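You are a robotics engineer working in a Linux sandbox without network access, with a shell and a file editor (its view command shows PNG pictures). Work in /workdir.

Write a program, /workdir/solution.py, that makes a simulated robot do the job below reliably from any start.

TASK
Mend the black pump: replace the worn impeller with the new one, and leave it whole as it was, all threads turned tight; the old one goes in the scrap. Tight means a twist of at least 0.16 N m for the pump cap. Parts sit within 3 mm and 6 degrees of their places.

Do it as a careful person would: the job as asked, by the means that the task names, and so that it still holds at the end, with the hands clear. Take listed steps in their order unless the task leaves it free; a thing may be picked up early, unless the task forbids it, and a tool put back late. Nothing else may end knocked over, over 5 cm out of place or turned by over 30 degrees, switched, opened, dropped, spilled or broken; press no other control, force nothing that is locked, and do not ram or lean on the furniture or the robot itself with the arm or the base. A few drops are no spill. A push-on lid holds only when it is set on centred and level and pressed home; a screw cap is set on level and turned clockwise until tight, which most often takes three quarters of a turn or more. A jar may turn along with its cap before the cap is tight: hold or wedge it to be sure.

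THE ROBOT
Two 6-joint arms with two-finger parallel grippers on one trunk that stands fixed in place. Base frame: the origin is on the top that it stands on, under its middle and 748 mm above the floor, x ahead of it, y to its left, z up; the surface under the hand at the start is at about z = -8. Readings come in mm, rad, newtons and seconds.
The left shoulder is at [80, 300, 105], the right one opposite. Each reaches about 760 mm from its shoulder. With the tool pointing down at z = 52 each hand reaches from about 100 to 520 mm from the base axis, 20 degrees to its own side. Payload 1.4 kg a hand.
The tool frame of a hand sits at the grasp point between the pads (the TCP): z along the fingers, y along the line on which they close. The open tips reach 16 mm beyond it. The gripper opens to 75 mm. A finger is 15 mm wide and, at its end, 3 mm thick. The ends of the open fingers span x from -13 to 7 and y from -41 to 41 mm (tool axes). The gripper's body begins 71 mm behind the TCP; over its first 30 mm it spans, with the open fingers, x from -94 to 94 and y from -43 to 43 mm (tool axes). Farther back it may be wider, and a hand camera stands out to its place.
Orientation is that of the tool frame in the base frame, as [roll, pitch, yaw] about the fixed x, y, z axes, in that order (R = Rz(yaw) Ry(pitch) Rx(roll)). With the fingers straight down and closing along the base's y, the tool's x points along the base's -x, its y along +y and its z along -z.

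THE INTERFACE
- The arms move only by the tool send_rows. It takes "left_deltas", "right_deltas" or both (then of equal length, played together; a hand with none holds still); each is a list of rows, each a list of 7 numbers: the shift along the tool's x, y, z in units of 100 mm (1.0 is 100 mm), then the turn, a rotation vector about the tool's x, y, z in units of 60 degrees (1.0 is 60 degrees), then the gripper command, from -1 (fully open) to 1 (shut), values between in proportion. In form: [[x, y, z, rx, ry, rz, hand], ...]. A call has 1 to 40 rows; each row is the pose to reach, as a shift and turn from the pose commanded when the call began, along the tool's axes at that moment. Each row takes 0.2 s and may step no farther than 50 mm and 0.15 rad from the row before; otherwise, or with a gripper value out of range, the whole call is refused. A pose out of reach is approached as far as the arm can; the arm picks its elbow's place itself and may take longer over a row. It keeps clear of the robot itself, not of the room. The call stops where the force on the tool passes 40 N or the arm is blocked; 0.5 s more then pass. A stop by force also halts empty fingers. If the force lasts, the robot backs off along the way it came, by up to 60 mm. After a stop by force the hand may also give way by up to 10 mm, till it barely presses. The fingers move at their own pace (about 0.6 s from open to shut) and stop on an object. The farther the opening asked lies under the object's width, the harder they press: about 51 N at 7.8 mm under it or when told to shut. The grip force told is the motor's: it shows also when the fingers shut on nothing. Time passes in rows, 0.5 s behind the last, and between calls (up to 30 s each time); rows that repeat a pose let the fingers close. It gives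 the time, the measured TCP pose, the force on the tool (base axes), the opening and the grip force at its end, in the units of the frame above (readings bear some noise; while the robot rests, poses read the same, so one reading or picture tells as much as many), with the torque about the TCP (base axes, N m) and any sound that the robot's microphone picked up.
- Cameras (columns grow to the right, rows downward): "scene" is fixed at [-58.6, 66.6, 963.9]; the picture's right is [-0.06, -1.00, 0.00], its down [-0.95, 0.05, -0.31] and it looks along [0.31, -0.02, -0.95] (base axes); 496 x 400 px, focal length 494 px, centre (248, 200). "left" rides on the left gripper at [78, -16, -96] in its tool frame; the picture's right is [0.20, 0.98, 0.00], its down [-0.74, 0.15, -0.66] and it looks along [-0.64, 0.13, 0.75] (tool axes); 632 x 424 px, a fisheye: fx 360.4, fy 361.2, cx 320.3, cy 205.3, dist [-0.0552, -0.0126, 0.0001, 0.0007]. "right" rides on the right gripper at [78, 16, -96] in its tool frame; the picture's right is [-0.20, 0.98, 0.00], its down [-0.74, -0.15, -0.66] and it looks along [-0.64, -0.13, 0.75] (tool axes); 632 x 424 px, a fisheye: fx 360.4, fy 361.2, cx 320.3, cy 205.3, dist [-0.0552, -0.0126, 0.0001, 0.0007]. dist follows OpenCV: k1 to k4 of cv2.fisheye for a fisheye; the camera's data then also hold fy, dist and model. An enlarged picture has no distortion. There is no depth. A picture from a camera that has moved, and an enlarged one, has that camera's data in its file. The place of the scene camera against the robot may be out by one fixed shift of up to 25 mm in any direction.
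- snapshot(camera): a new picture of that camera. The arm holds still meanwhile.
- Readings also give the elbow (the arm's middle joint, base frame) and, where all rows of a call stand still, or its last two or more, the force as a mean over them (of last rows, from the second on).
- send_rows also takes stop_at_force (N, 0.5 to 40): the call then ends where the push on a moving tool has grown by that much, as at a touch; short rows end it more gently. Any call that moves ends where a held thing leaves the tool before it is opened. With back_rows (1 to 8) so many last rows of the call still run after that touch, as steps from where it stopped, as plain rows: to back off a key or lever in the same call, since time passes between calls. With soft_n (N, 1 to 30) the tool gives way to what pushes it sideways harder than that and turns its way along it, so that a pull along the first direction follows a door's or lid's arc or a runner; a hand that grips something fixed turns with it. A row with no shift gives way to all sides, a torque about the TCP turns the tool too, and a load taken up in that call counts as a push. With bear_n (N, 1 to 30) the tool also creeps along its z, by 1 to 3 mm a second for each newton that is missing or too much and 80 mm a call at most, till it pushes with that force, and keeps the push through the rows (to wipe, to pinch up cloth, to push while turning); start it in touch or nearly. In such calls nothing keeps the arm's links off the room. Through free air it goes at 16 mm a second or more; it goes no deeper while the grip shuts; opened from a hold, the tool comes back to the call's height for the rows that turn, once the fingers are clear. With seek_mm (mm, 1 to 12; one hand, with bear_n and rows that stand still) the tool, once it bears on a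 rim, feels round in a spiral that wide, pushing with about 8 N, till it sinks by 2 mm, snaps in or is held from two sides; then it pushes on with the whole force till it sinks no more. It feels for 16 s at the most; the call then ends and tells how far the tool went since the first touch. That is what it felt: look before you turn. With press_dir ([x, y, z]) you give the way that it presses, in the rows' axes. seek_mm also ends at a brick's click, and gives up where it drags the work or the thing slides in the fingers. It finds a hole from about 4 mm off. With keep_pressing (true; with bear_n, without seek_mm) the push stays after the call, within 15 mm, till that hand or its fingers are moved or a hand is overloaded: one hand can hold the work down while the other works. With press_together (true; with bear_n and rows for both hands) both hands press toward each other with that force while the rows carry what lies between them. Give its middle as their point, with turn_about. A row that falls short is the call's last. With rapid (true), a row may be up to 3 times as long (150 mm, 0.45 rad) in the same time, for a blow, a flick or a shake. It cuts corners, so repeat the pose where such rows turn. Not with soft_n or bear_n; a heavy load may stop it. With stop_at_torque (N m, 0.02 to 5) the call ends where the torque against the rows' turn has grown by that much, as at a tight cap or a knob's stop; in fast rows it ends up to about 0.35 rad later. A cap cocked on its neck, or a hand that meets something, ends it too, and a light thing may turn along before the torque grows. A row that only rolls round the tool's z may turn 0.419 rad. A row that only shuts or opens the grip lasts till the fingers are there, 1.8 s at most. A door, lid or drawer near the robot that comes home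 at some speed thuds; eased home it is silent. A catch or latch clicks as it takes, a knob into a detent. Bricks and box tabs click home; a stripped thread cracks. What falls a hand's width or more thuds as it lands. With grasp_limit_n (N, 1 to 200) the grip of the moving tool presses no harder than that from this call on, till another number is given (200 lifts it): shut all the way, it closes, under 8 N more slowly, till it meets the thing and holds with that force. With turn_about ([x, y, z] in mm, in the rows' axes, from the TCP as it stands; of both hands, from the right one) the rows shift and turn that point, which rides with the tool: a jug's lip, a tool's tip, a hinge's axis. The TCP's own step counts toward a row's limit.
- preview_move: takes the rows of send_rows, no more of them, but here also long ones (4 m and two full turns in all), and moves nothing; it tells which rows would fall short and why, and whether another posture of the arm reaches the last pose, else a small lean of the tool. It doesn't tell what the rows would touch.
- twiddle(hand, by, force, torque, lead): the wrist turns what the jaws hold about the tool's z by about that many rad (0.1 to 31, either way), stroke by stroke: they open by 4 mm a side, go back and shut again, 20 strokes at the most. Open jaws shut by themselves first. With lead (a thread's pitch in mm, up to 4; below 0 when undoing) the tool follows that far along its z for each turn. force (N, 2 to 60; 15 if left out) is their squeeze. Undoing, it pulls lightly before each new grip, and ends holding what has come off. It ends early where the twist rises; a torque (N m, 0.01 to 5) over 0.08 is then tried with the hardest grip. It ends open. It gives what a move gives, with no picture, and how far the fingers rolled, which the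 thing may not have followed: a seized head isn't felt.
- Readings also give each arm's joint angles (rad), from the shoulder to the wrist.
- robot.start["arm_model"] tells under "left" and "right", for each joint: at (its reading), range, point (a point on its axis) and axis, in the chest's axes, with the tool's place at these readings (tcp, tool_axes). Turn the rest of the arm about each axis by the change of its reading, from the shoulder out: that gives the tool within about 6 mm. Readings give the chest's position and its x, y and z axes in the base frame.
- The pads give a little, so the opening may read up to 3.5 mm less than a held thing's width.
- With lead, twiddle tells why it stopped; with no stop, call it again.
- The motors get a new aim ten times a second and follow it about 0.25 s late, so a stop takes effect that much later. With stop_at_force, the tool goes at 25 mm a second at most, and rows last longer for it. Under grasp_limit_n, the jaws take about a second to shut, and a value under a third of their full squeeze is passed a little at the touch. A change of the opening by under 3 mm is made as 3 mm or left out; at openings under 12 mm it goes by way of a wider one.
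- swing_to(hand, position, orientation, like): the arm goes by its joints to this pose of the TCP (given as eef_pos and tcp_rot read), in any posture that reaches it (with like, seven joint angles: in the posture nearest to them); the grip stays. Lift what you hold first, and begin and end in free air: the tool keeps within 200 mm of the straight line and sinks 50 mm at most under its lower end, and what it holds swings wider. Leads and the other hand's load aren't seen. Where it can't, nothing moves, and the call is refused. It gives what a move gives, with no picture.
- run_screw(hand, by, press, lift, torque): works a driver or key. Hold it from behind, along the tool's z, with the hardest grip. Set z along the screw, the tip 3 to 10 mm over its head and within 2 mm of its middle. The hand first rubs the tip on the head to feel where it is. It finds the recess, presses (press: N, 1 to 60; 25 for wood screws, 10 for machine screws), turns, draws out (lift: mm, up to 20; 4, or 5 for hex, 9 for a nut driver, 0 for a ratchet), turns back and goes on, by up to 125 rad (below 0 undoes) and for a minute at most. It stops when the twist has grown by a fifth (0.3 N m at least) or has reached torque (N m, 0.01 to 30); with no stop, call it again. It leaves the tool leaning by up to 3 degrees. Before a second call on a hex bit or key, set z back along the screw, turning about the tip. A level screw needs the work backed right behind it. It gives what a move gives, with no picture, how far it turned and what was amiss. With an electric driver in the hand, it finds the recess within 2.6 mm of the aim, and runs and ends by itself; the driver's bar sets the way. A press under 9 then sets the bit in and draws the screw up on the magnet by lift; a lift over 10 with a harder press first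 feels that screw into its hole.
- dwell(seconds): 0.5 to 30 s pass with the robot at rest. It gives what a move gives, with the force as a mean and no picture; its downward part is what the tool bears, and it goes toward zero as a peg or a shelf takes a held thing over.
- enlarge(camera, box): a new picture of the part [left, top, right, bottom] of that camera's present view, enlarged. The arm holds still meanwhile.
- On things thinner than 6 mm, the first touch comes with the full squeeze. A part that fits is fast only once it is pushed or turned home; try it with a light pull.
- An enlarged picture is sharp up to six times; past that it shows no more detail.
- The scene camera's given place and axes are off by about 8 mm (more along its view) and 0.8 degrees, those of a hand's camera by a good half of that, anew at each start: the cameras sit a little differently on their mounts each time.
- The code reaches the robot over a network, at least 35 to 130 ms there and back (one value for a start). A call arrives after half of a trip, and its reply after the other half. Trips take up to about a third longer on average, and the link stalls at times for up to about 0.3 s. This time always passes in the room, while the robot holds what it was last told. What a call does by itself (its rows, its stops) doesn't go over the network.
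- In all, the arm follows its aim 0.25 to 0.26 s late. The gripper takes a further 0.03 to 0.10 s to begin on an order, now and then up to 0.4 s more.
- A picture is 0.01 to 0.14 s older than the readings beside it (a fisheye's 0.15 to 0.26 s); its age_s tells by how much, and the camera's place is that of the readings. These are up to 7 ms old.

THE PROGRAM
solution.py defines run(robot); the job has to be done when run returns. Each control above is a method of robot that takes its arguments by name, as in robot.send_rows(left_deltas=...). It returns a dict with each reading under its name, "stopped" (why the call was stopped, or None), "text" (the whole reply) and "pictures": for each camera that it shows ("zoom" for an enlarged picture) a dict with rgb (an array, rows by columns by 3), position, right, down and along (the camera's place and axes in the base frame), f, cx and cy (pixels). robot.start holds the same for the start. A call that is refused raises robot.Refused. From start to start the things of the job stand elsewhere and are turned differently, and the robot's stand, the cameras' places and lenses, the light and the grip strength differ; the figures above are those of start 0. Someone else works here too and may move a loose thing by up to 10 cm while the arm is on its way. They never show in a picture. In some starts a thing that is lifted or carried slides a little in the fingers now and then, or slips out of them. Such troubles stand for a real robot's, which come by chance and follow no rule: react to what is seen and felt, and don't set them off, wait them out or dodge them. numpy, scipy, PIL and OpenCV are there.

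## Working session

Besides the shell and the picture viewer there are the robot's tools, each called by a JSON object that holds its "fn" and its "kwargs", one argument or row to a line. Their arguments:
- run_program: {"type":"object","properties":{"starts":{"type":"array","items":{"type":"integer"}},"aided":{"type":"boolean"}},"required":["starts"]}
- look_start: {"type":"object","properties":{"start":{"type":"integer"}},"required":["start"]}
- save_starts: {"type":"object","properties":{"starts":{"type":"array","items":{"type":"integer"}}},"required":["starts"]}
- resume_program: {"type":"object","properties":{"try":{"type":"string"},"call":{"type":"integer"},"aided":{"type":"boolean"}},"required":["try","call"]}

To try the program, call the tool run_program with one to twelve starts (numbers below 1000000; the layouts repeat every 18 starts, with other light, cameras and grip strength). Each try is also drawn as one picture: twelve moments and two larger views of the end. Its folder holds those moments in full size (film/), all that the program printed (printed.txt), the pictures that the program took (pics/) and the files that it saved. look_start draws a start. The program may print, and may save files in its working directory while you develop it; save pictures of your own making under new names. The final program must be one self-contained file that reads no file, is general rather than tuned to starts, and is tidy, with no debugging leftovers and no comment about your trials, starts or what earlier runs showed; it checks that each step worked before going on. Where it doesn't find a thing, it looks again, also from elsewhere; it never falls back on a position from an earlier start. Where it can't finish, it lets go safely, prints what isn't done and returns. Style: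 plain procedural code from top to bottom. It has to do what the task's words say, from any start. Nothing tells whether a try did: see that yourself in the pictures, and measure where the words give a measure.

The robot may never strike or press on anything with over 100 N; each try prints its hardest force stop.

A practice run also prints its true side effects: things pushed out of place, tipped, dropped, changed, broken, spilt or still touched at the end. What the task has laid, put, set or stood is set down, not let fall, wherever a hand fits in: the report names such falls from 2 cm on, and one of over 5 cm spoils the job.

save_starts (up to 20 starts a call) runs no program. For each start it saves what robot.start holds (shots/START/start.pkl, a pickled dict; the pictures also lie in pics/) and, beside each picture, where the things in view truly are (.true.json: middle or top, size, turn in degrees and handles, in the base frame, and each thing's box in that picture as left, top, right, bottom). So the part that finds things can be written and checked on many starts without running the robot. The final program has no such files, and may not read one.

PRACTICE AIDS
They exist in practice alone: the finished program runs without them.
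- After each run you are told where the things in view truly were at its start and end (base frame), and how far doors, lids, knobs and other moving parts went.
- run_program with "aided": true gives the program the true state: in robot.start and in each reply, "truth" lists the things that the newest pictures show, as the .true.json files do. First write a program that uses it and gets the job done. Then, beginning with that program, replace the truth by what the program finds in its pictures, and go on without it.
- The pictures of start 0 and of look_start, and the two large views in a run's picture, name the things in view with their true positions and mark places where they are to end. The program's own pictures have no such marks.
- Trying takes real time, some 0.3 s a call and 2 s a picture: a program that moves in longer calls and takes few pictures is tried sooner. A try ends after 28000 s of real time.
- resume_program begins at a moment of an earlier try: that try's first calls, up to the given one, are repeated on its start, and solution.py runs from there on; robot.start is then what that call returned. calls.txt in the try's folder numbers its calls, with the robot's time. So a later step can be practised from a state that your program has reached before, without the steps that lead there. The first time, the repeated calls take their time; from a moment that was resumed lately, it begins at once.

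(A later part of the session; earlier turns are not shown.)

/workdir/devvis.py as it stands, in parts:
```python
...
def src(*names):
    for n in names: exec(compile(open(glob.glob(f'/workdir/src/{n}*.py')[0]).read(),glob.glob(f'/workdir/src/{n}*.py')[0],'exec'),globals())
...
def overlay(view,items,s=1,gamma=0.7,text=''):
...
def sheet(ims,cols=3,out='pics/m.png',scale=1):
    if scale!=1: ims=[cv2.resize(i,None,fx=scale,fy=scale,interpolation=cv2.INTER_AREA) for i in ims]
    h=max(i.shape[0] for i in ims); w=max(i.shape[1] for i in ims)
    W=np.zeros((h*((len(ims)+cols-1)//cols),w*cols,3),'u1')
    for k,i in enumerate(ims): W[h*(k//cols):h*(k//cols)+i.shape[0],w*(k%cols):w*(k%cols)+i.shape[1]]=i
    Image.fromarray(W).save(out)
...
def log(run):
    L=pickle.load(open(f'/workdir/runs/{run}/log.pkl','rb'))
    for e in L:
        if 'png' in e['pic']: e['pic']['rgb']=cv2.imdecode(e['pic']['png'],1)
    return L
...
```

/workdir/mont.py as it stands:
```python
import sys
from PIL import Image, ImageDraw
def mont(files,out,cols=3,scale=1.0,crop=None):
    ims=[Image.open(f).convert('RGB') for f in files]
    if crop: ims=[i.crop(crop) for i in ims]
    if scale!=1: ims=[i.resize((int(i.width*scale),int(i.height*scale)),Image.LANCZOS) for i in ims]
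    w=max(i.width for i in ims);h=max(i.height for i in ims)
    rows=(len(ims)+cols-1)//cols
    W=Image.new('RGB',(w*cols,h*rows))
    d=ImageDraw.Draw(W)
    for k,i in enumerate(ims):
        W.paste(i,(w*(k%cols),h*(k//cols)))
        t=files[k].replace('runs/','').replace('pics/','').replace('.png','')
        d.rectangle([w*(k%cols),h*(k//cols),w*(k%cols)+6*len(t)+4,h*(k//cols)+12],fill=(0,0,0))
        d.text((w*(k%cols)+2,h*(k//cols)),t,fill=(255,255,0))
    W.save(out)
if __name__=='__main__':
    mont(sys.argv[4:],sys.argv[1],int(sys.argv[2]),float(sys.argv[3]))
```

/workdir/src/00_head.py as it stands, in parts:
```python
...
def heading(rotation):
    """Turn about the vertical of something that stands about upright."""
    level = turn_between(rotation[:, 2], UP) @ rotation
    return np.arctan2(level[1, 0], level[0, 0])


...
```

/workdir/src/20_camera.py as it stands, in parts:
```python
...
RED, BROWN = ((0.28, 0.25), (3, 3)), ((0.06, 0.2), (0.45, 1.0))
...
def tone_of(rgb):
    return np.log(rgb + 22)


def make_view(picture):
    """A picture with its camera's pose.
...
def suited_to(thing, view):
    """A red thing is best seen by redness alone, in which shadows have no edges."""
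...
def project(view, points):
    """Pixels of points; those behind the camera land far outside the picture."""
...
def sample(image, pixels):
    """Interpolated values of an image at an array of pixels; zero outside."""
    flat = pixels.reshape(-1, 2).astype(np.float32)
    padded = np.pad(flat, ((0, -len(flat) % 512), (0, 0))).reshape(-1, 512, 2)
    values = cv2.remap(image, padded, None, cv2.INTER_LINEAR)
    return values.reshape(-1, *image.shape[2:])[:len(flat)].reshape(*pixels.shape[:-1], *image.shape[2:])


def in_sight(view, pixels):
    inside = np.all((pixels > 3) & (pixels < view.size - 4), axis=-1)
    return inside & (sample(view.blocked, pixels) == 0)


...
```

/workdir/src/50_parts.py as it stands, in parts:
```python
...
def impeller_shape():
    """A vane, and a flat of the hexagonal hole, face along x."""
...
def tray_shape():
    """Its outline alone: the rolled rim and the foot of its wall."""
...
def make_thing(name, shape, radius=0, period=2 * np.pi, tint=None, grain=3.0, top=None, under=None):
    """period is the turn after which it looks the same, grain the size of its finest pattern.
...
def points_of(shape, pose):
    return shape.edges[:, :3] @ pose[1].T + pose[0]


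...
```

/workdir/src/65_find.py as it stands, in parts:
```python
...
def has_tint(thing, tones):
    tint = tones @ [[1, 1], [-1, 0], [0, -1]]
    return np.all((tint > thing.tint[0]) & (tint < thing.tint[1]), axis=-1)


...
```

View /tmp/m1.png

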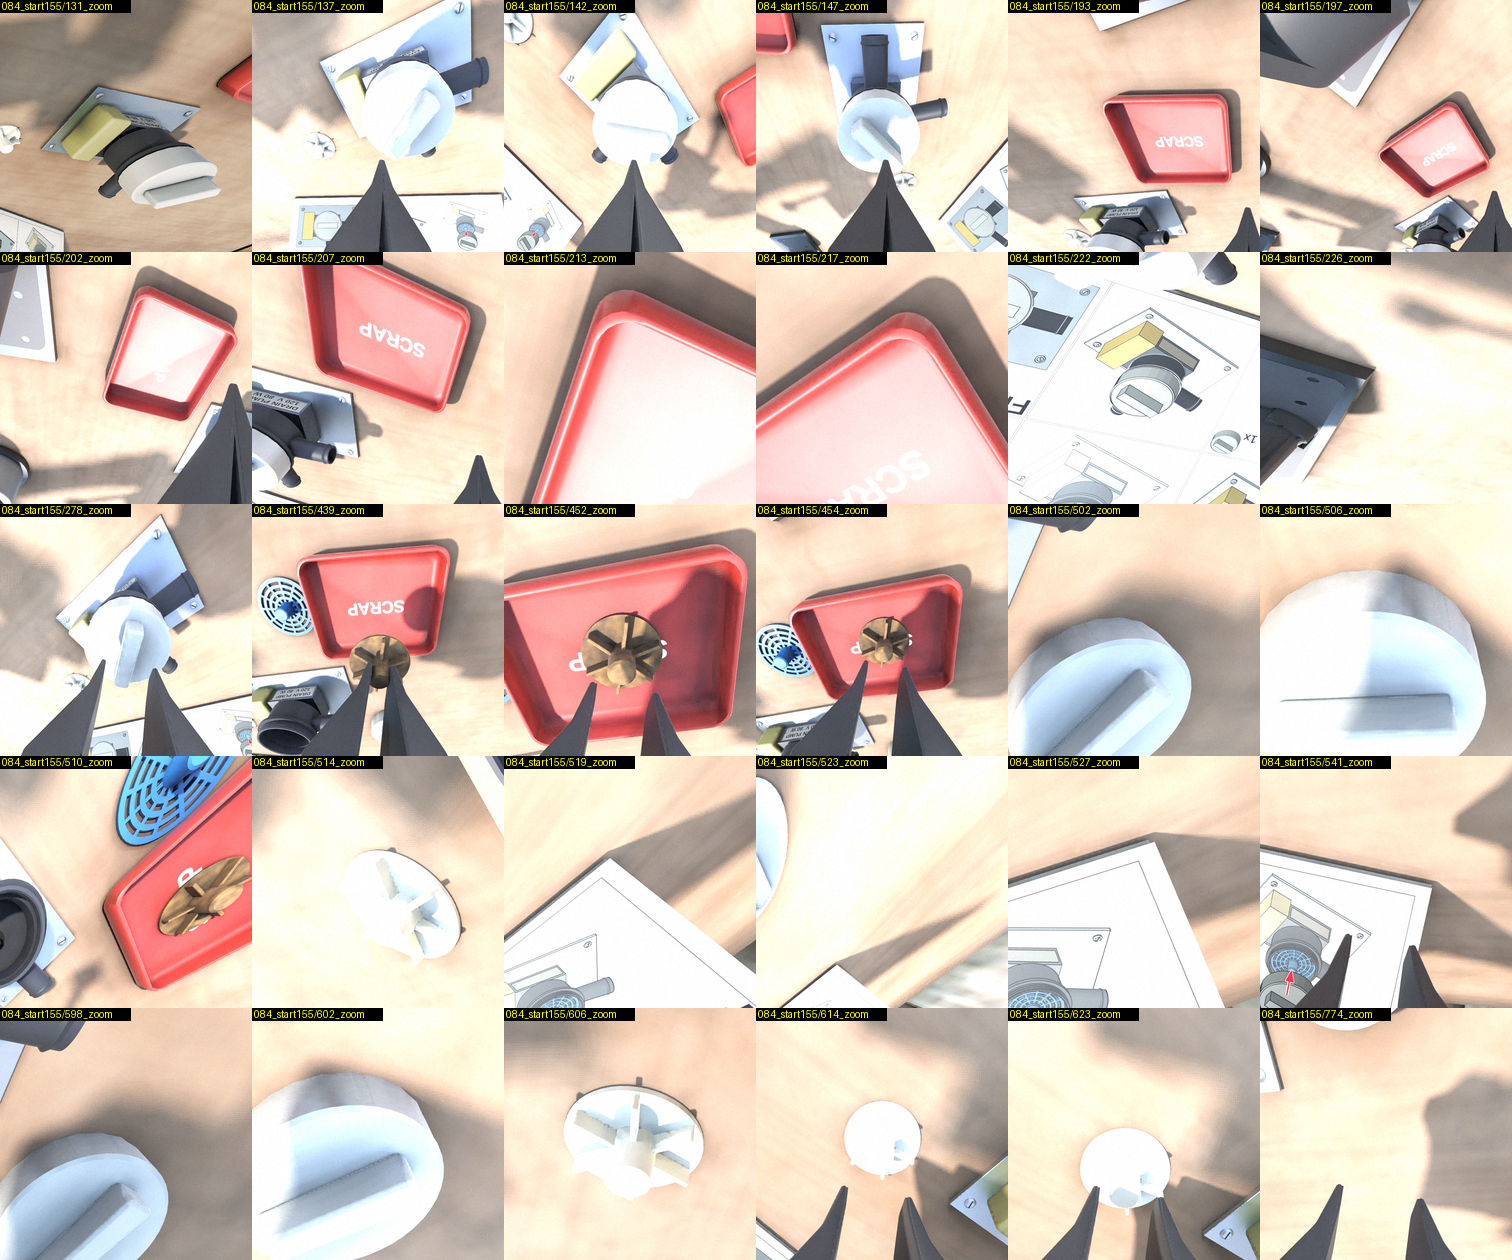

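```bash
cd /workdir; P=runs/084_start155; python3 mont.py /tmp/m1.png 3 0.8 $P/film/{05_309s,06_428s,07_589s,08_845s,09_988s,10_1176s}.png $P/pics/{477,573,783}_left.png
```

```text
(no output)
```

View /tmp/m1.png

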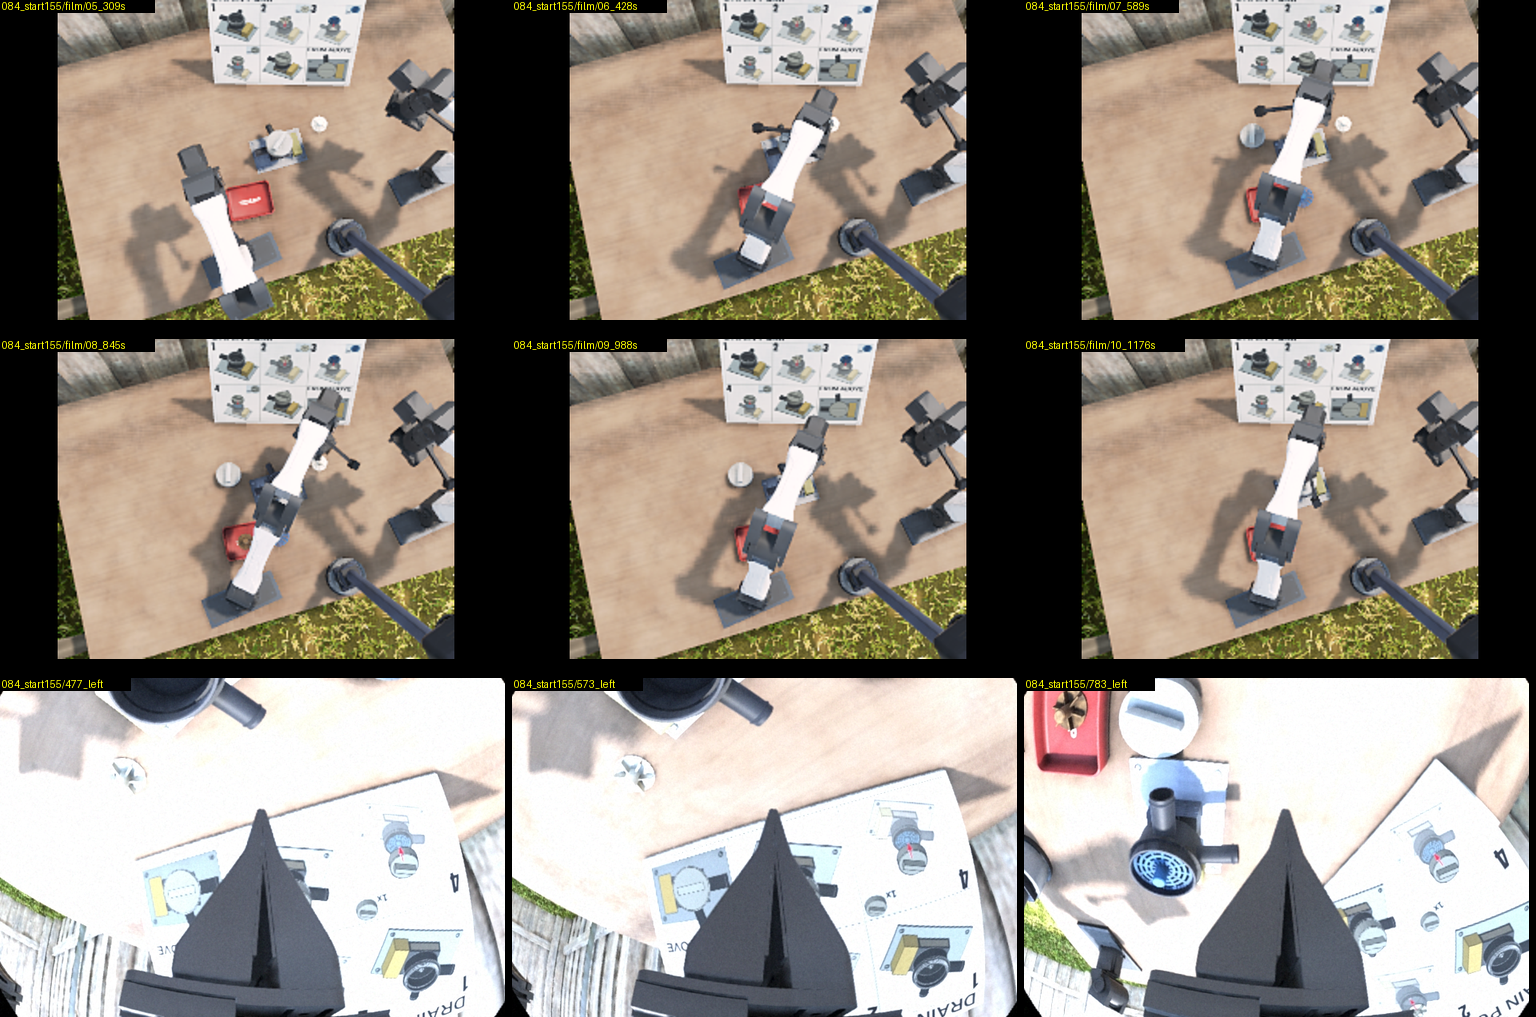

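```bash
cd /workdir && cat src/20_camera.py src/40_fit.py; cat devvis.py | head -80
```

```text
# ---------------------------------------------------------------- pictures

# Tints: the least and the greatest values of log(red / green) and log(red / blue).
RED, BROWN = ((0.28, 0.25), (3, 3)), ((0.06, 0.2), (0.45, 1.0))
PALE, BLUE = ((-0.35, -0.6), (0.17, 0.42)), ((-3, -3), (-0.1, -0.28))


def tone_of(rgb):
    return np.log(rgb + 22)


def make_view(picture):
    """A picture with its camera's pose.

    Its tone is a colour scale on which edges count alike in sun and shade; sharpness is how exact (mm) they are.
    """
    axes = nearest_rotation(np.array([picture["right"], picture["down"], picture["along"]], float).T)
    rgb = picture["rgb"].astype(np.float32)
    burnt_out = cv2.erode((np.median(rgb, axis=2) > 240).astype(np.float32), np.ones((7, 7)))
    return SimpleNamespace(
        pose=(np.array(picture["position"], float), axes), rgb=rgb, tone=tone_of(rgb),
        burnt_out=burnt_out, sharpness=0.22,
        focal=np.array([picture["f"], picture.get("fy", picture["f"])]),
        centre=np.array([picture["cx"], picture["cy"]]) - 0.5,
        fisheye=picture["dist"] if picture.get("model") == "fisheye" else None,
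        size=np.array(rgb.shape[1::-1]), blocked=np.zeros(rgb.shape[:2], np.uint8), fields={})


def suited_to(thing, view):
    """A red thing is best seen by redness alone, in which shadows have no edges."""
    if thing.tint is not RED:
        return view
    red, green, _ = cv2.split(cv2.GaussianBlur(view.rgb, (0, 0), 0.8) + 4)
    redness = np.clip(np.log(red / green), 0.2, 0.8)
    return SimpleNamespace(**{**vars(view), "tone": np.dstack([redness] * 3), "sharpness": 0.7, "fields": {}})


def project(view, points):
    """Pixels of points; those behind the camera land far outside the picture."""
    local = (points - view.pose[0]) @ view.pose[1]
    if view.fisheye is None:
        plane = local[..., :2] / np.maximum(local[..., 2:], 1e-2)
    else:
        radius = np.linalg.norm(local[..., :2], axis=-1, keepdims=True) + 1e-9
        angle = np.minimum(np.arctan2(radius, local[..., 2:]), 1.45)
        plane = local[..., :2] / radius * angle * np.polyval([*view.fisheye[::-1], 1.0], angle ** 2)
    return plane * view.focal + view.centre


def sample(image, pixels):
    """Interpolated values of an image at an array of pixels; zero outside."""
    flat = pixels.reshape(-1, 2).astype(np.float32)
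    padded = np.pad(flat, ((0, -len(flat) % 512), (0, 0))).reshape(-1, 512, 2)
    values = cv2.remap(image, padded, None, cv2.INTER_LINEAR)
    return values.reshape(-1, *image.shape[2:])[:len(flat)].reshape(*pixels.shape[:-1], *image.shape[2:])


def in_sight(view, pixels):
    inside = np.all((pixels > 3) & (pixels < view.size - 4), axis=-1)
    return inside & (sample(view.blocked, pixels) == 0)


def pixels_per_mm(view, point):
    return view.focal[0] / np.linalg.norm(point - view.pose[0])


def edge_field(view, blur):
    """Per pixel, the edge direction as (cos, sin) of twice its angle, so that clutter averages to zero."""
    blur = max(0.5, round(blur * 2) / 2)
    if blur not in view.fields:
        smooth = cv2.GaussianBlur(view.tone, (0, 0), 0.7 + 0.15 * blur)
        gx, gy = cv2.Sobel(smooth, -1, 1, 0) / 8, cv2.Sobel(smooth, -1, 0, 1) / 8
        xx, yy, xy = (gx * gx).mean(2), (gy * gy).mean(2), (gx * gy).mean(2)
        floor = (0.03 / (1 + 0.15 * blur)) ** 2 + 3 * np.median(xx + yy)
        field = np.dstack([xx - yy, 2 * xy]) * ((view.blocked == 0) / (xx + yy + floor))[..., None]
        view.fields[blur] = cv2.GaussianBlur(field, (0, 0), blur) * np.float32(np.hypot(1, blur / 1.6))
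    return view.fields[blur]


# ---------------------------------------------------------------- fitting shapes to pictures

def behind(view, points, others):
    """Which points are hidden from the camera by some (shape, pose) pairs."""
    result = np.zeros(len(points), bool)
    for shape, (origin, axes) in others:
        result |= hidden(shape.solids, (points - origin) @ axes, (view.pose[0] - origin) @ axes)
    return result


def seen_edges(view, shape, pose, others=()):
    """Visible edge samples of a shape at a pose, in the base frame; others are (shape, pose) pairs in the way."""
    points, tangents, weights = outline(shape, (view.pose[0] - pose[0]) @ pose[1])
    points, tangents = points @ pose[1].T + pose[0], tangents @ pose[1].T
    keep = (weights > 0) & in_sight(view, project(view, points)) & ~behind(view, points, others)
    return points[keep], tangents[keep], weights[keep]


def pixels_and_normals(view, points, tangents):
    pixels = project(view, points)
    along = unit(project(view, points + tangents) - pixels)
    return pixels, along[..., ::-1] * [1, -1]


def edge_agreement(view, points, tangents, blur):
    """How well the picture shows an edge of the right direction at each sample."""
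    pixels, normals = pixels_and_normals(view, points, tangents)
    field = sample(edge_field(view, blur), pixels)
    nx, ny = normals[..., 0], normals[..., 1]
    return field[..., 0] * (nx * nx - ny * ny) + field[..., 1] * 2 * nx * ny


def edge_candidates(view, pixels, normals, reach):
    """Offsets and strengths of the steps in colour across each edge sample."""
    offsets = np.arange(-reach - 2, reach + 3, dtype=float)
    along = normals[:, ::-1] * [1, -1]
    grid = (pixels[:, None, None] + offsets[:, None, None] * normals[:, None, None]
            + np.arange(-3.0, 3.1, 1.5)[:, None] * along[:, None, None])
    profile = sample(view.tone, np.clip(grid, 0, view.size - 1)).mean(2)
    slope = np.sqrt(((profile[:, 2:] - profile[:, :-2]) ** 2).mean(2)) / 2
    left, middle, right = slope[:, :-2], slope[:, 1:-1], slope[:, 2:]
    peak = (middle > left) & (middle >= right)
    exact = offsets[2:-2] + peak * 0.5 * (right - left) / np.maximum(2 * middle - left - right, 1e-6)
    floor = 0.014 + 2 * np.percentile(slope, 30)
    return exact, peak * middle ** 2 / (middle ** 2 + floor ** 2) * (0.6 + 0.4 * np.minimum(middle / 0.15, 1))


def edge_measurements(view, shape, pose, width, others):
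    """Edge candidates across each visible edge sample, and how the samples move with the pose.

    A sample counts for little where the picture is burnt out, since no edge could show there.
    """
    points, tangents, weights = seen_edges(view, shape, pose, others)
    if len(points) < 12:
        return None
    pixels, normals = pixels_and_normals(view, points, tangents)
    weights = weights * (1 - 0.7 * sample(view.burnt_out, pixels))
    offsets, strengths = edge_candidates(view, pixels, normals, int(2.5 * width + 2))
    slope = np.stack([((project(view, points + 0.1 * e) - pixels) * normals).sum(1) * 10 for e in np.eye(3)], 1)
    return offsets, strengths, weights, np.hstack([slope, np.cross(points - pose[0], slope)])


def fit(sights, pose, reach, slack, others=(), prior=None):
    """Refines the pose of a thing; returns it with the share of its visible edges that the pictures confirm.

    sights are (view, shape) pairs; reach is how far off (mm) an edge may be at first;
    slack is how far the pose may stray from the prior one.
    """
    prior = prior or pose
    scale = pixels_per_mm(sights[0][0], pose[0])
    finest, share, stiffness = max(0.7, sights[0][0].sharpness * scale), 0.0, 1 / np.array(slack) ** 2
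    for width in [*np.geomspace(max(reach * scale / 2, finest), finest, 6), finest]:
        measured = [edge_measurements(view, shape, pose, width, others) for view, shape in sights]
        if None in measured:
            return pose, 0.0
        offsets, strengths, weights, jacobian = (np.concatenate(part) for part in zip(*measured))
        astray = np.r_[pose[0] - prior[0], turn_vector(pose[1] @ prior[1].T)]
        step = np.zeros(6)
        for _ in range(5):
            likely = strengths * np.exp(-0.5 * ((offsets - (jacobian @ step)[:, None]) / width) ** 2)
            total = likely.sum(1)
            target = (likely * offsets).sum(1) / (total + 1e-9)
            trust = weights * total / (total + 0.15) / (3 * width) ** 2
            step = np.linalg.solve(jacobian.T @ (jacobian * trust[:, None]) + np.diag(stiffness),
                                   jacobian.T @ (trust * target) - stiffness * astray)
        pose = pose[0] + step[:3], turn(step[3:]) @ pose[1]
        near = strengths * np.exp(-0.5 * ((offsets - (jacobian @ step)[:, None]) / (1.5 * finest)) ** 2)
        share = (weights * near.max(1)).sum() / weights.sum()
    return pose, share


def grid_of(*axes):
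    return np.stack(np.meshgrid(*axes, indexing="ij"), -1).reshape(-1, len(axes))


def steps(limit, step):
    count = int(np.ceil(limit / step))
    return np.arange(-count, count + 1) * step


def best_places(view, shape, pose, shifts, turns, blur, count, apart, others=()):
    """The poses among given shifts and turns about its own axis at which a shape best matches the picture."""
    blur *= pixels_per_mm(view, pose[0])
    found = []
    for angle in turns:
        rotation = pose[1] @ about_z(angle)
        points, tangents, weights = seen_edges(view, shape, (pose[0], rotation), others)
        if len(points) < 12:
            continue
        pick = slice(None, None, len(points) // 160 + 1)
        scores = edge_agreement(view, points[pick] + shifts[:, None], tangents[pick], blur) @ weights[pick]
        scores /= weights[pick].sum()
        found += [(scores[k], angle, shifts[k]) for k in np.argsort(-scores)[:20 * count]]
    kept = []
    for score, angle, shift in sorted(found, key=lambda entry: -entry[0]):
        if len(kept) < count and all(np.linalg.norm(shift - s) + 30 * abs(angle - a) > apart for _, a, s in kept):
            kept.append((score, angle, shift))
    return [(pose[0] + shift, pose[1] @ about_z(angle)) for _, angle, shift in kept]


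def locate(view, shape, pose, spread, turns=(0.0,), lean=0.05, others=()):
    """Searches for a shape within spread (mm, level and upward) of a pose; gives the pose and its share.

    Distance and tilt show least in a picture, so the best match is tried again at other ones.
    """
    step = max(1.2, spread[0] / 9)
    shifts = grid_of(steps(spread[0], step), steps(spread[0], step), steps(spread[1], 1.6 * step)) @ pose[1].T
    slack = (spread[0], spread[0], max(spread[1], 0.5), lean, lean, 0.2)

    def refined(start, reach):
        tilt = turn_between(start[1][:, 2], pose[1][:, 2])
        return fit([(view, shape)], start, reach, slack, others, (pose[0], tilt @ start[1]))

    places = best_places(view, shape, pose, shifts, turns, 0.6 * step, 4, 2 * step, others)
    fits = [refined(pose, 1.5)] + [refined(place, 1.3 * step + 1) for place in places]
    position, axes = max(fits, key=lambda found: found[1])[0]
    ray = unit(points_of(shape, (position, axes)).mean(0) - view.pose[0])
    depths = (pose[0] - position) @ ray + steps(spread[1], 4)
    fits += [refined((position + depth * ray, axes), 1.5) for depth in depths if spread[1] > 4]
    best = max(fits, key=lambda found: found[1])
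    for _ in range(2 if lean > 0.02 and best[1] > 0 else 0):
        position, axes = best[0]
        pivot = position + axes[:, 2] * shape.edges[:, 2].min()
        tilts = [turn(0.028 * np.array([np.cos(a), np.sin(a), 0])) for a in np.arange(6) * np.pi / 3]
        starts = [(pivot + tilt @ (position - pivot), tilt @ axes) for tilt in tilts]
        starts += [(position + lift * axes[:, 2], axes) for lift in (-2, 2)]
        rival = max((refined(start, 1.5) for start in starts), key=lambda found: found[1])
        if rival[1] < best[1] + 0.005:
            break
        best = rival
    return best


import pickle,glob,json,sys,time
from PIL import Image
def src(*names):
    for n in names: exec(compile(open(glob.glob(f'/workdir/src/{n}*.py')[0]).read(),glob.glob(f'/workdir/src/{n}*.py')[0],'exec'),globals())
src('00','10','20','30','40','45')
np.set_printoptions(precision=2,suppress=True,linewidth=200)
def overlay(view,items,s=1,gamma=0.7,text=''):
    im=((view.rgb/255.)**gamma*255).astype('u1')
    im[view.blocked>0]=(im[view.blocked>0]*0.7+np.array([0,0,60])).astype('u1')
    if s!=1: im=cv2.resize(im,None,fx=s,fy=s,interpolation=cv2.INTER_CUBIC)
    for k,(shape,pose,*o) in enumerate(items):
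        P,T,W=seen_edges(view,shape,pose,o[0] if o else ())
        a=project(view,P-T*0.45); b=project(view,P+T*0.45)
        for u,v in zip(a,b): cv2.line(im,tuple(np.round(((u+.5)*s-.5)*16).astype(int)),tuple(np.round(((v+.5)*s-.5)*16).astype(int)),[(0,255,0),(255,0,255),(255,255,0),(0,255,255)][k%4],1,cv2.LINE_AA,4)
    if text: cv2.putText(im,text,(3,14),0,0.5,(0,0,0),3); cv2.putText(im,text,(3,14),0,0.5,(255,255,0),1)
    return im
def sheet(ims,cols=3,out='pics/m.png',scale=1):
    if scale!=1: ims=[cv2.resize(i,None,fx=scale,fy=scale,interpolation=cv2.INTER_AREA) for i in ims]
    h=max(i.shape[0] for i in ims); w=max(i.shape[1] for i in ims)
    W=np.zeros((h*((len(ims)+cols-1)//cols),w*cols,3),'u1')
    for k,i in enumerate(ims): W[h*(k//cols):h*(k//cols)+i.shape[0],w*(k%cols):w*(k%cols)+i.shape[1]]=i
    Image.fromarray(W).save(out)
def load(path):
    p=json.load(open(path.replace('.png','.json'))); p={k:(np.array(v) if isinstance(v,list) else v) for k,v in p.items()}
    p['rgb']=np.array(Image.open(path).convert('RGB')); return p
def log(run):
    L=pickle.load(open(f'/workdir/runs/{run}/log.pkl','rb'))
    for e in L:
        if 'png' in e['pic']: e['pic']['rgb']=cv2.imdecode(e['pic']['png'],1)
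    return L
def tr(things,name):
    for t in things or []:
        if t['name']==name: return t
def bundle(make,D,free,obs,rounds=(3,2,1.2,0.7,0.5,0.4,0.3),sig=3.0,verbose=True):
    """obs: list of dict(view,pose,args,slack,prior,others); refines D and the poses"""
    D=dict(D)
    for wmm in rounds:
        H=np.eye(len(free))/sig**2; g=np.zeros(len(free)); shares=[]
        cache={}
        for o in obs:
            key=o.get('args',())
            if key not in cache:
                base=make(D,*key); alts=[]
                for k in free:
                    for eps in (0.01,-0.01):
                        s=make({**D,k:D[k]+eps},*key)
                        if len(s.edges)==len(base.edges) and [len(r[0]) for r in s.rods]==[len(r[0]) for r in base.rods]: break
                    s.solids=[]; alts.append((s,eps))
                cache[key]=base,alts
            base,alts=cache[key]; v=o['view']
            o['pose'],sh=fit([(v,base)],o['pose'],reach=max(wmm*1.5,1),slack=o['slack'],prior=o.get('prior'),others=o.get('others',())); shares.append(sh); o['share']=sh
            pose=o['pose']; eye=(v.pose[0]-pose[0])@pose[1]
            P0,T,W=outline(base,eye); P=P0@pose[1].T+pose[0]; T=T@pose[1].T
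            keep=(W>0)&in_sight(v,project(v,P))
            for other,(origin,axes) in o.get('others',()): keep&=~hidden(other.solids,(P-origin)@axes,(v.pose[0]-origin)@axes)
            P,T,W=P[keep],T[keep],W[keep]
            if len(P)<12: continue
            px,n=pixels_and_normals(v,P,T); width=max(0.8,wmm*pixels_per_mm(v,pose[0]))
            off,st=edge_candidates(v,px,n,int(2.5*width+2))
            sl=np.stack([((project(v,P+0.1*e)-px)*n).sum(1)*10 for e in np.eye(3)],1)
            Jp=np.hstack([sl,np.cross(P-pose[0],sl)])
            Jd=np.stack([np.clip((((outline(s,eye)[0]-P0)[keep]@pose[1].T)*sl).sum(1)/eps,-20,20) for s,eps in alts],1)
            lk=st*np.exp(-0.5*(off/width)**2); tot=lk.sum(1); tg=(lk*off).sum(1)/(tot+1e-9); w=W*tot/(tot+0.15)/width**2/9
            pr=o.get('prior') or pose; K=1/np.array(o['slack'])**2
            A=Jp.T@(Jp*w[:,None])+np.diag(K); B=Jp.T@(Jd*w[:,None]); a=Jp.T@(w*tg)-K*np.r_[pose[0]-pr[0],turn_vector(pose[1]@pr[1].T)]
            H+=Jd.T@(Jd*w[:,None])-B.T@np.linalg.solve(A,B); g+=Jd.T@(w*tg)-B.T@np.linalg.solve(A,a)
        st=np.clip(1.4*np.linalg.solve(H,g),-2*wmm,2*wmm)
        for k,x in zip(free,st): D[k]+=x
        if verbose: print(wmm,'share %.3f'%np.mean(shares),'step %.2f'%np.abs(st).max())
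    sd=np.sqrt(np.diag(np.linalg.inv(H)))
    print(' '.join(f'{k}={D[k]:.2f}({s:.2f})' for k,s in zip(free,sd)))
    return D
def calib(L):
    """per side correction (tool frame): camera_true = tool * corr * tool^-1 * camera_given"""
    C={}
    for side in ('left','right'):
        F=[e for e in L if e['tag']=='fing' and e['side']==side and e['gap']>35 and e['pic']['rgb'].shape[0]==632][:2]
        if not F: continue
        tool=F[0]['tool']; S=[(make_view(e['pic']),finger_shape(e['gap'])) for e in F]
        p,sh=locate_fingers(S,tool); C[side]=compose(inverse(p),tool); C[side+'_share']=sh; C[side+'_S']=(S,p)
```

```bash
cd /workdir && cat > /tmp/st.py <<'E'
import glob,re,numpy as np
rows=[]
for f in sorted(glob.glob('runs/0[6-9]*/dev.txt')):
    if f[5:8] not in ('061','064','067','068','073','075','077','085'): continue
    off=None; conf=[]
    for l in open(f):
        m=re.search(r'found pump .*T\[(.*?)\]',l)
        if m: T=np.array(eval(m[1]),float)
        m=re.search(r' pump (left|right) \[(.*?)\]',l)
        if m: off=np.array(m[2].split(),float)[:2]-T[:2]
        m=re.search(r'confirm (\w+)\s+\[(.*?)\] t(\d+) ([\d.]+)',l)
        if m: conf.append((m[1],float(m[4])))
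        m=re.search(r'found (scrap tray|new impeller|leaflet) \[(.*?)\] y(-?\d+)t(\d+) T\[(.*?)\]y(-?\d+)',l)
        if m and off is not None:
            p=np.array(m[2].split(),float); t=np.array(eval(m[5]),float)
            e=np.linalg.norm(p[:2]-off-t[:2]); dy=(int(m[3])-int(m[6])+90)%180-90
            sh=[s for n,s in conf if n[:3]==m[1][:3]]
            rows.append((m[1],f[5:-8],round(e),dy,max(sh) if sh else 0,len(sh))); conf=[c for c in conf if c[0][:3]!=m[1][:3]]
for n in ('scrap tray','new impeller','leaflet'):
    R=[r for r in rows if r[0]==n]; print(n,len(R),'err pct',np.percentile([r[2] for r in R],[50,90,100]),'share pct',np.percentile([r[4] for r in R],[0,10,25,50]))
    for r in R:
        if r[2]>20 or 0<r[4]<0.56: print('  ',r[1:])
E
python3 /tmp/st.py; cat src/50_parts.py
```

```text
scrap tray 48 err pct [ 6. 10. 33.] share pct [0.49  0.78  0.8   0.835]
   ('085_start155', 33, 2, 0.49, 1)
new impeller 49 err pct [ 4.  10.2 22. ] share pct [0.51 0.54 0.57 0.6 ]
   ('061_start100', 6, 59, 0.55, 2)
   ('061_start107', 6, -3, 0.54, 2)
   ('061_start111', 3, 0, 0.51, 2)
   ('067_start131', 22, -62, 0.66, 1)
   ('068_start131', 22, -62, 0.65, 1)
   ('073_start514', 4, 60, 0.54, 2)
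   ('073_start558', 4, 60, 0.54, 1)
   ('073_start594', 3, 60, 0.53, 1)
   ('077_start137', 2, 61, 0.51, 1)
   ('077_start139', 2, -60, 0.55, 1)
   ('077_start145', 10, 1, 0.54, 1)
leaflet 48 err pct [ 5. 11. 18.] share pct [0. 0. 0. 0.]
# ---------------------------------------------------------------- the things of the job
# Each has its origin in the middle of its underside. Heights in the pump are taken from the table.

IMPELLER_SEAT, SHAFT_TOP, STRAINER_SEAT, CAP_SEAT, THREAD_START, RIM = 45.0, 56.5, 71.0, 72.3, 78.3, 82.0
THREAD_LEAD = 3.0 / (2 * np.pi)


def pump_shape(cap_height):
    """x points to the yellow block, y along the thin pipe; cap_height is None when the cap is off."""
    shape = new_shape()
    add_box(shape, (-78, -51.8, 0), (78, 51.8, 3), spacing=3.9)
    add_box(shape, (-32, -27, 3), (34.5, 27, 31), weight=0.6)
    add_box(shape, (36.5, -34, 3), (64, 34, 37), rounding=3.8)
    add_cylinder(shape, 33.6, 38, 72, bore=28.5)
    add_ring(shape, 33.6, 38, facing=-1, weight=0.5)
    add_cylinder(shape, 37.2, 71, 72, bore=30.7)
    add_ring(shape, 37.2, 72)
    add_cylinder(shape, 10.9, -71, -32, axis=0, centre=(0, 0, 54.6))
    add_ring(shape, 10.9, -71, facing=-1, axis=0, centre=(0, 0, 54.6))
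    add_cylinder(shape, 8.4, 32, 70.6, axis=1, centre=(-10.9, 0, 55))
    add_ring(shape, 8.4, 70.6, axis=1, centre=(-10.9, 0, 55))
    for x, y in grid_of((-68, 68), (-42, 42)):
        add_ring(shape, 4.1, 3.9, centre=(x, y, 0), weight=0.5)
    if cap_height:
        add_cylinder(shape, 37.2, cap_height, cap_height + 22.3)
        add_ring(shape, 37.2, cap_height + 22.3)
    else:
        add_cylinder(shape, 33.3, 72, 81, bore=30.7)
        add_ring(shape, 33.3, 81.7)
        add_ring(shape, 30.7, 80.9, hole=True)
    return shape


def cap_shape():
    """The grip bar lies along x."""
    shape = new_shape()
    add_cylinder(shape, 37.2, 0, 22.3, bore=34)
    shape.solids.append(("tube", 2, np.zeros(3), 20.6, 22.3, 35, 0))
    add_ring(shape, 37.2, 0, facing=-1)
    add_ring(shape, 34, 0, facing=-1, hole=True)
    add_ring(shape, 34, 20.3, facing=-1, weight=0.6, hole=True)
    add_ring(shape, 37.2, 22.3)
    add_ring(shape, 35.6, 24.6, weight=0.3)
    add_box(shape, (-26.9, -6.4, 22.5), (26.9, 6.4, 42.3), rounding=2.1, spacing=2.1)
    return shape


def add_disc(shape, radius, thickness):
    add_ring(shape, radius, 0, facing=-1, spacing=2)
    add_ring(shape, radius, thickness, spacing=2)
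    shape.solids.append(("tube", 2, np.zeros(3), 0.3, thickness - 0.3, radius - 0.3, 0))


def strainer_shape():
    shape = new_shape()
    add_disc(shape, 30.5, 2.5)
    add_cylinder(shape, 6.5, 2.5, 19)
    add_ring(shape, 6.5, 19, spacing=1.5)
    for outer, facing in grid_of((27.0, 21.5, 16.0), (1, -1)):
        add_ring(shape, outer, 1.25 + 1.25 * facing, facing, weight=0.3, hole=True)
        add_ring(shape, outer - 2.7, 1.25 + 1.25 * facing, facing, weight=0.3)
    return shape


def impeller_shape():
    """A vane, and a flat of the hexagonal hole, face along x."""
    shape = new_shape()
    add_disc(shape, 24, 2)
    add_cylinder(shape, 7.8, 2, 22.6)
    add_ring(shape, 7.8, 22.6, spacing=1.5)
    add_ring(shape, 4.3, 0, facing=-1, hole=True)
    for k in range(6):
        add_box(shape, (6.5, -0.9, 2), (22.8, 0.9, 10.3), yaw=k * np.pi / 3, spacing=2.3, weight=0.6)
    return shape


def tray_shape():
    """Its outline alone: the rolled rim and the foot of its wall."""
    shape, corner, points, outward = new_shape(), 10.5, [], []
    for k in range(4):
        frame, (far, wide) = about_z(k * np.pi / 2), np.roll((62.5, 47.5), k)
        side = spaced(frame @ (far, corner - wide, 0), frame @ (far, wide - corner, 0), 3)
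        radial = np.array([frame @ about_z(angle)[:, 0] for angle in np.arange(0.5, 5) * np.pi / 10])
        points += [side, frame @ (far - corner, wide - corner, 0) + corner * radial]
        outward += [np.tile(frame[:, 0], (len(side), 1)), radial]
        shape.solids.append(("box", frame, np.array([far - 2, 6 - wide, 12]), np.array([far, wide - 6, 23])))
    points, outward = np.vstack(points), np.vstack(outward)
    tangents, wall = np.cross(UP, outward), unit(outward - 0.2 * UP)
    add_edges(shape, points + 22.3 * UP, tangents, UP, wall, rounding=2.7)
    add_edges(shape, points + 2 * UP - 4 * outward, tangents, -UP, wall, rounding=2.0)
    return shape


def leaflet_shape():
    """A ruled sheet on a stand that leans back toward +y; its last panel shows the pump from above."""
    shape, frame = new_shape(), turn([-0.47, 0, 0])
    front, foot = -frame[:, 1], np.array([0, -96.5, 0])
    lines = [((x, 0), (x, 297)) for x in (-210, 210)] + [((x, 7), (x, 263)) for x in (-68, 68)]
    lines += [((-210, z), (210, z)) for z in (0, 135, 263, 297)]
    lines += [((x, 16), (x, 93)) for x in (73, 196)] + [((73, z), (196, z)) for z in (16, 93)]
    for (x0, z0), (x1, z1) in lines:
        add_line(shape, foot + frame @ (x0, 0, z0), foot + frame @ (x1, 0, z1), front, front, 8)
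    shape.solids.append(("box", frame, foot @ frame + (-210, 0.5, 0), foot @ frame + (210, 60, 297)))
    shape.solids.append(("box", np.eye(3), np.array([-210.0, -60, 0]), np.array([210.0, 96, 60])))
    return shape


def stand_shape(arms):
    """The robot's own post and the plates under its arms."""
    shape = new_shape()
    add_cylinder(shape, 56, -10, 90)
    add_cylinder(shape, 35, 90, 600)
    for arm in arms:
        add_box(shape, np.r_[arm.base - (36, 100), -10], np.r_[arm.base + (36, 100), 20])
    return shape


def make_grip(level, width, opening, facing=1, side=0.0):
    """Where the pads close on a part, from its top (facing 1) or its underside (-1), and how wide it is there."""
    return SimpleNamespace(level=level, width=width, opening=opening, facing=facing, side=side)


def make_thing(name, shape, radius=0, period=2 * np.pi, tint=None, grain=3.0, top=None, under=None):
    """period is the turn after which it looks the same, grain the size of its finest pattern.

    seat will be its pose in the pump while it is there, left_at the place where it was last known to be.
    """
    return SimpleNamespace(name=name, shape=shape, radius=radius, period=period, tint=tint, grain=grain,
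                           top=top, under=under, grip=top, pose=None, seat=None, lost=True, left_at=None)


def make_cell(robot):
    arms = [make_arm(robot, side) for side in ("left", "right")]
    cell = SimpleNamespace(
        robot=robot, arms=arms, worker=arms[0], helper=arms[1], table=-4.0, surveyed=None, landmarks=[],
        stand=make_thing("robot's stand", stand_shape(arms)),
        leaflet=make_thing("leaflet", leaflet_shape()),
        pump=make_thing("pump", pump_shape(CAP_SEAT)),
        tray=make_thing("scrap tray", tray_shape(), 75, np.pi, RED),
        cap=make_thing("cap", cap_shape(), 37, np.pi, PALE, 3.0,
                       make_grip(34, 12.8, 34), make_grip(6, 3.2, 24, -1, 35.5)),
        strainer=make_thing("strainer", strainer_shape(), 31, 0.0, BLUE, 1.5,
                            make_grip(14.5, 13, 26), make_grip(2, 61, 75, -1)),
        worn=make_thing("worn impeller", impeller_shape(), 24, np.pi / 3, BROWN, 2.0,
                        make_grip(19.5, 15.6, 25), make_grip(2, 48, 64, -1)),
        new=make_thing("new impeller", impeller_shape(), 24, np.pi / 3, PALE, 2.0,
                       make_grip(18.5, 15.6, 26), make_grip(2, 48, 64, -1)))
    cell.stand.pose, cell.stand.lost = upright(0, 0, 0), False
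    cell.things = [cell.stand, cell.leaflet, cell.pump, cell.tray, cell.cap, cell.strainer, cell.worn, cell.new]
    return cell


def points_of(shape, pose):
    return shape.edges[:, :3] @ pose[1].T + pose[0]


def tilt_of(axes):
    return np.arccos(np.clip(axes[2, 2], -1, 1))
```

```bash
cd /workdir && sed -n 80,140p devvis.py; cat > /tmp/t1.py <<'E'
exec(open('/workdir/devvis.py').read()); src('50','55','60','65')
L=log('085_start155'); ims=[]
tray=make_thing("scrap tray", tray_shape(), 75, np.pi, RED)
for k in range(33,41):
    e=L[k]; v=make_view(e['pic']); v.pose=e['pose']
    for n,p,s in e['items']:
        sh=tray.shape if n.startswith('scrap') else impeller_shape()
        pts=points_of(sh,p); px=project(v,pts.mean(0)+np.vstack([part*(pts-pts.mean(0)) for part in (0.4,0.8)])); seen=in_sight(v,px)
        print(k,n,p[0],round(np.degrees(heading(p[1]))),round(s,2),has_tint(tray,tone_of(sample(v.rgb,px)))[seen].mean().round(2))
        ims.append(overlay(v,[(sh,p)],gamma=1.5,text=f'{k} {s:.2f}'))
for k in range(33,37):
    e=L[k]; v=suited_to(tray,make_view(e['pic'])); ims.append(((v.tone-0.2)/0.6*255).astype('u1'))
sheet(ims,4,'/tmp/m1.png',0.6)
E
python3 /tmp/t1.py
```

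```text
        p,sh=locate_fingers(S,tool); C[side]=compose(inverse(p),tool); C[side+'_share']=sh; C[side+'_S']=(S,p)
    return C
def handview(e,C):
    v=make_view(e['pic']); v.pose=compose(compose(e['tool'],C[e['side']]),compose(inverse(e['tool']),v.pose)); block_fingers(v,e['tool'],e['gap']); return v
def truths(st):
    T={}
    for f in glob.glob(f'/workdir/shots/{st}/pics/*.true.json'):
        for t in json.load(open(f))['things']: T[t['name']]=t
    return list(T.values())
src('50')
SH=dict(capped=pump_shape(CAP_SEAT),pump=pump_shape(None),imp=impeller_shape(),cap=cap_shape(),strainer=strainer_shape(),tray=tray_shape(),leaflet=leaflet_shape())
SH.update({'new impeller':SH['imp'],'worn impeller':SH['imp'],'scrap tray':SH['tray']})
def logview(e):
    v=make_view(e['pic'])
    if 'pose' in e: v.pose=e['pose']
    if e.get('side'): block_fingers(v,e['tool'],e['gap'])
    return v
def looks(run,idx=None,cols=4,scale=.7,out='pics/m.png',s=1):
    L=log(run); idx=range(len(L)) if idx is None else idx
    sheet([overlay(logview(L[i]),[(SH[n],p) for n,p,sh in L[i]['items']],s=s,text=f"{i%len(L)} {L[i]['tag']} "+' '.join(f'{n} {sh:.2f}' for n,p,sh in L[i]['items'])) for i in idx],cols,out,scale)
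def surveys():
    for f in sorted(glob.glob('/workdir/runs/03[56]*/truth.pkl'),key=lambda f:int(f.split('start')[1][:2])):
        T=pickle.load(open(f,'rb')); T=T if isinstance(T,list) else list(T.values())
        yield int(f.split('start')[1][:2]),log(f.split('/')[-2]),{t['name']:t for t in T}
def topdown(v,z,mm=3,X=(-150,750),Y=(-650,650)):
    g=np.stack(np.meshgrid(np.arange(X[1],X[0],-mm),np.arange(Y[1],Y[0],-mm),[z],indexing='ij'),-1)[:,:,0].astype(float)
    return sample(v.rgb,project(v,g)).astype('u1')
33 scrap tray [175.16 235.58   2.13] 170 0.49 0.14
34 scrap tray [182.75 237.24  -2.74] 171 0.5 0.08
35 scrap tray [209.81 179.42 -15.4 ] 81 0.49 0.45
36 scrap tray [245.47 227.51  -2.84] 170 0.31 0.2
37 new impeller [ 663.71 -107.89   -2.88] 40 0.0 0.0
38 new impeller [663.71 -99.89  -2.88] 0 0.0 0.0
39 new impeller [192.41 251.1   -4.7 ] 17 0.25 0.05
40 new impeller [195.12 254.04  -2.3 ] 4 0.2 0.03
```

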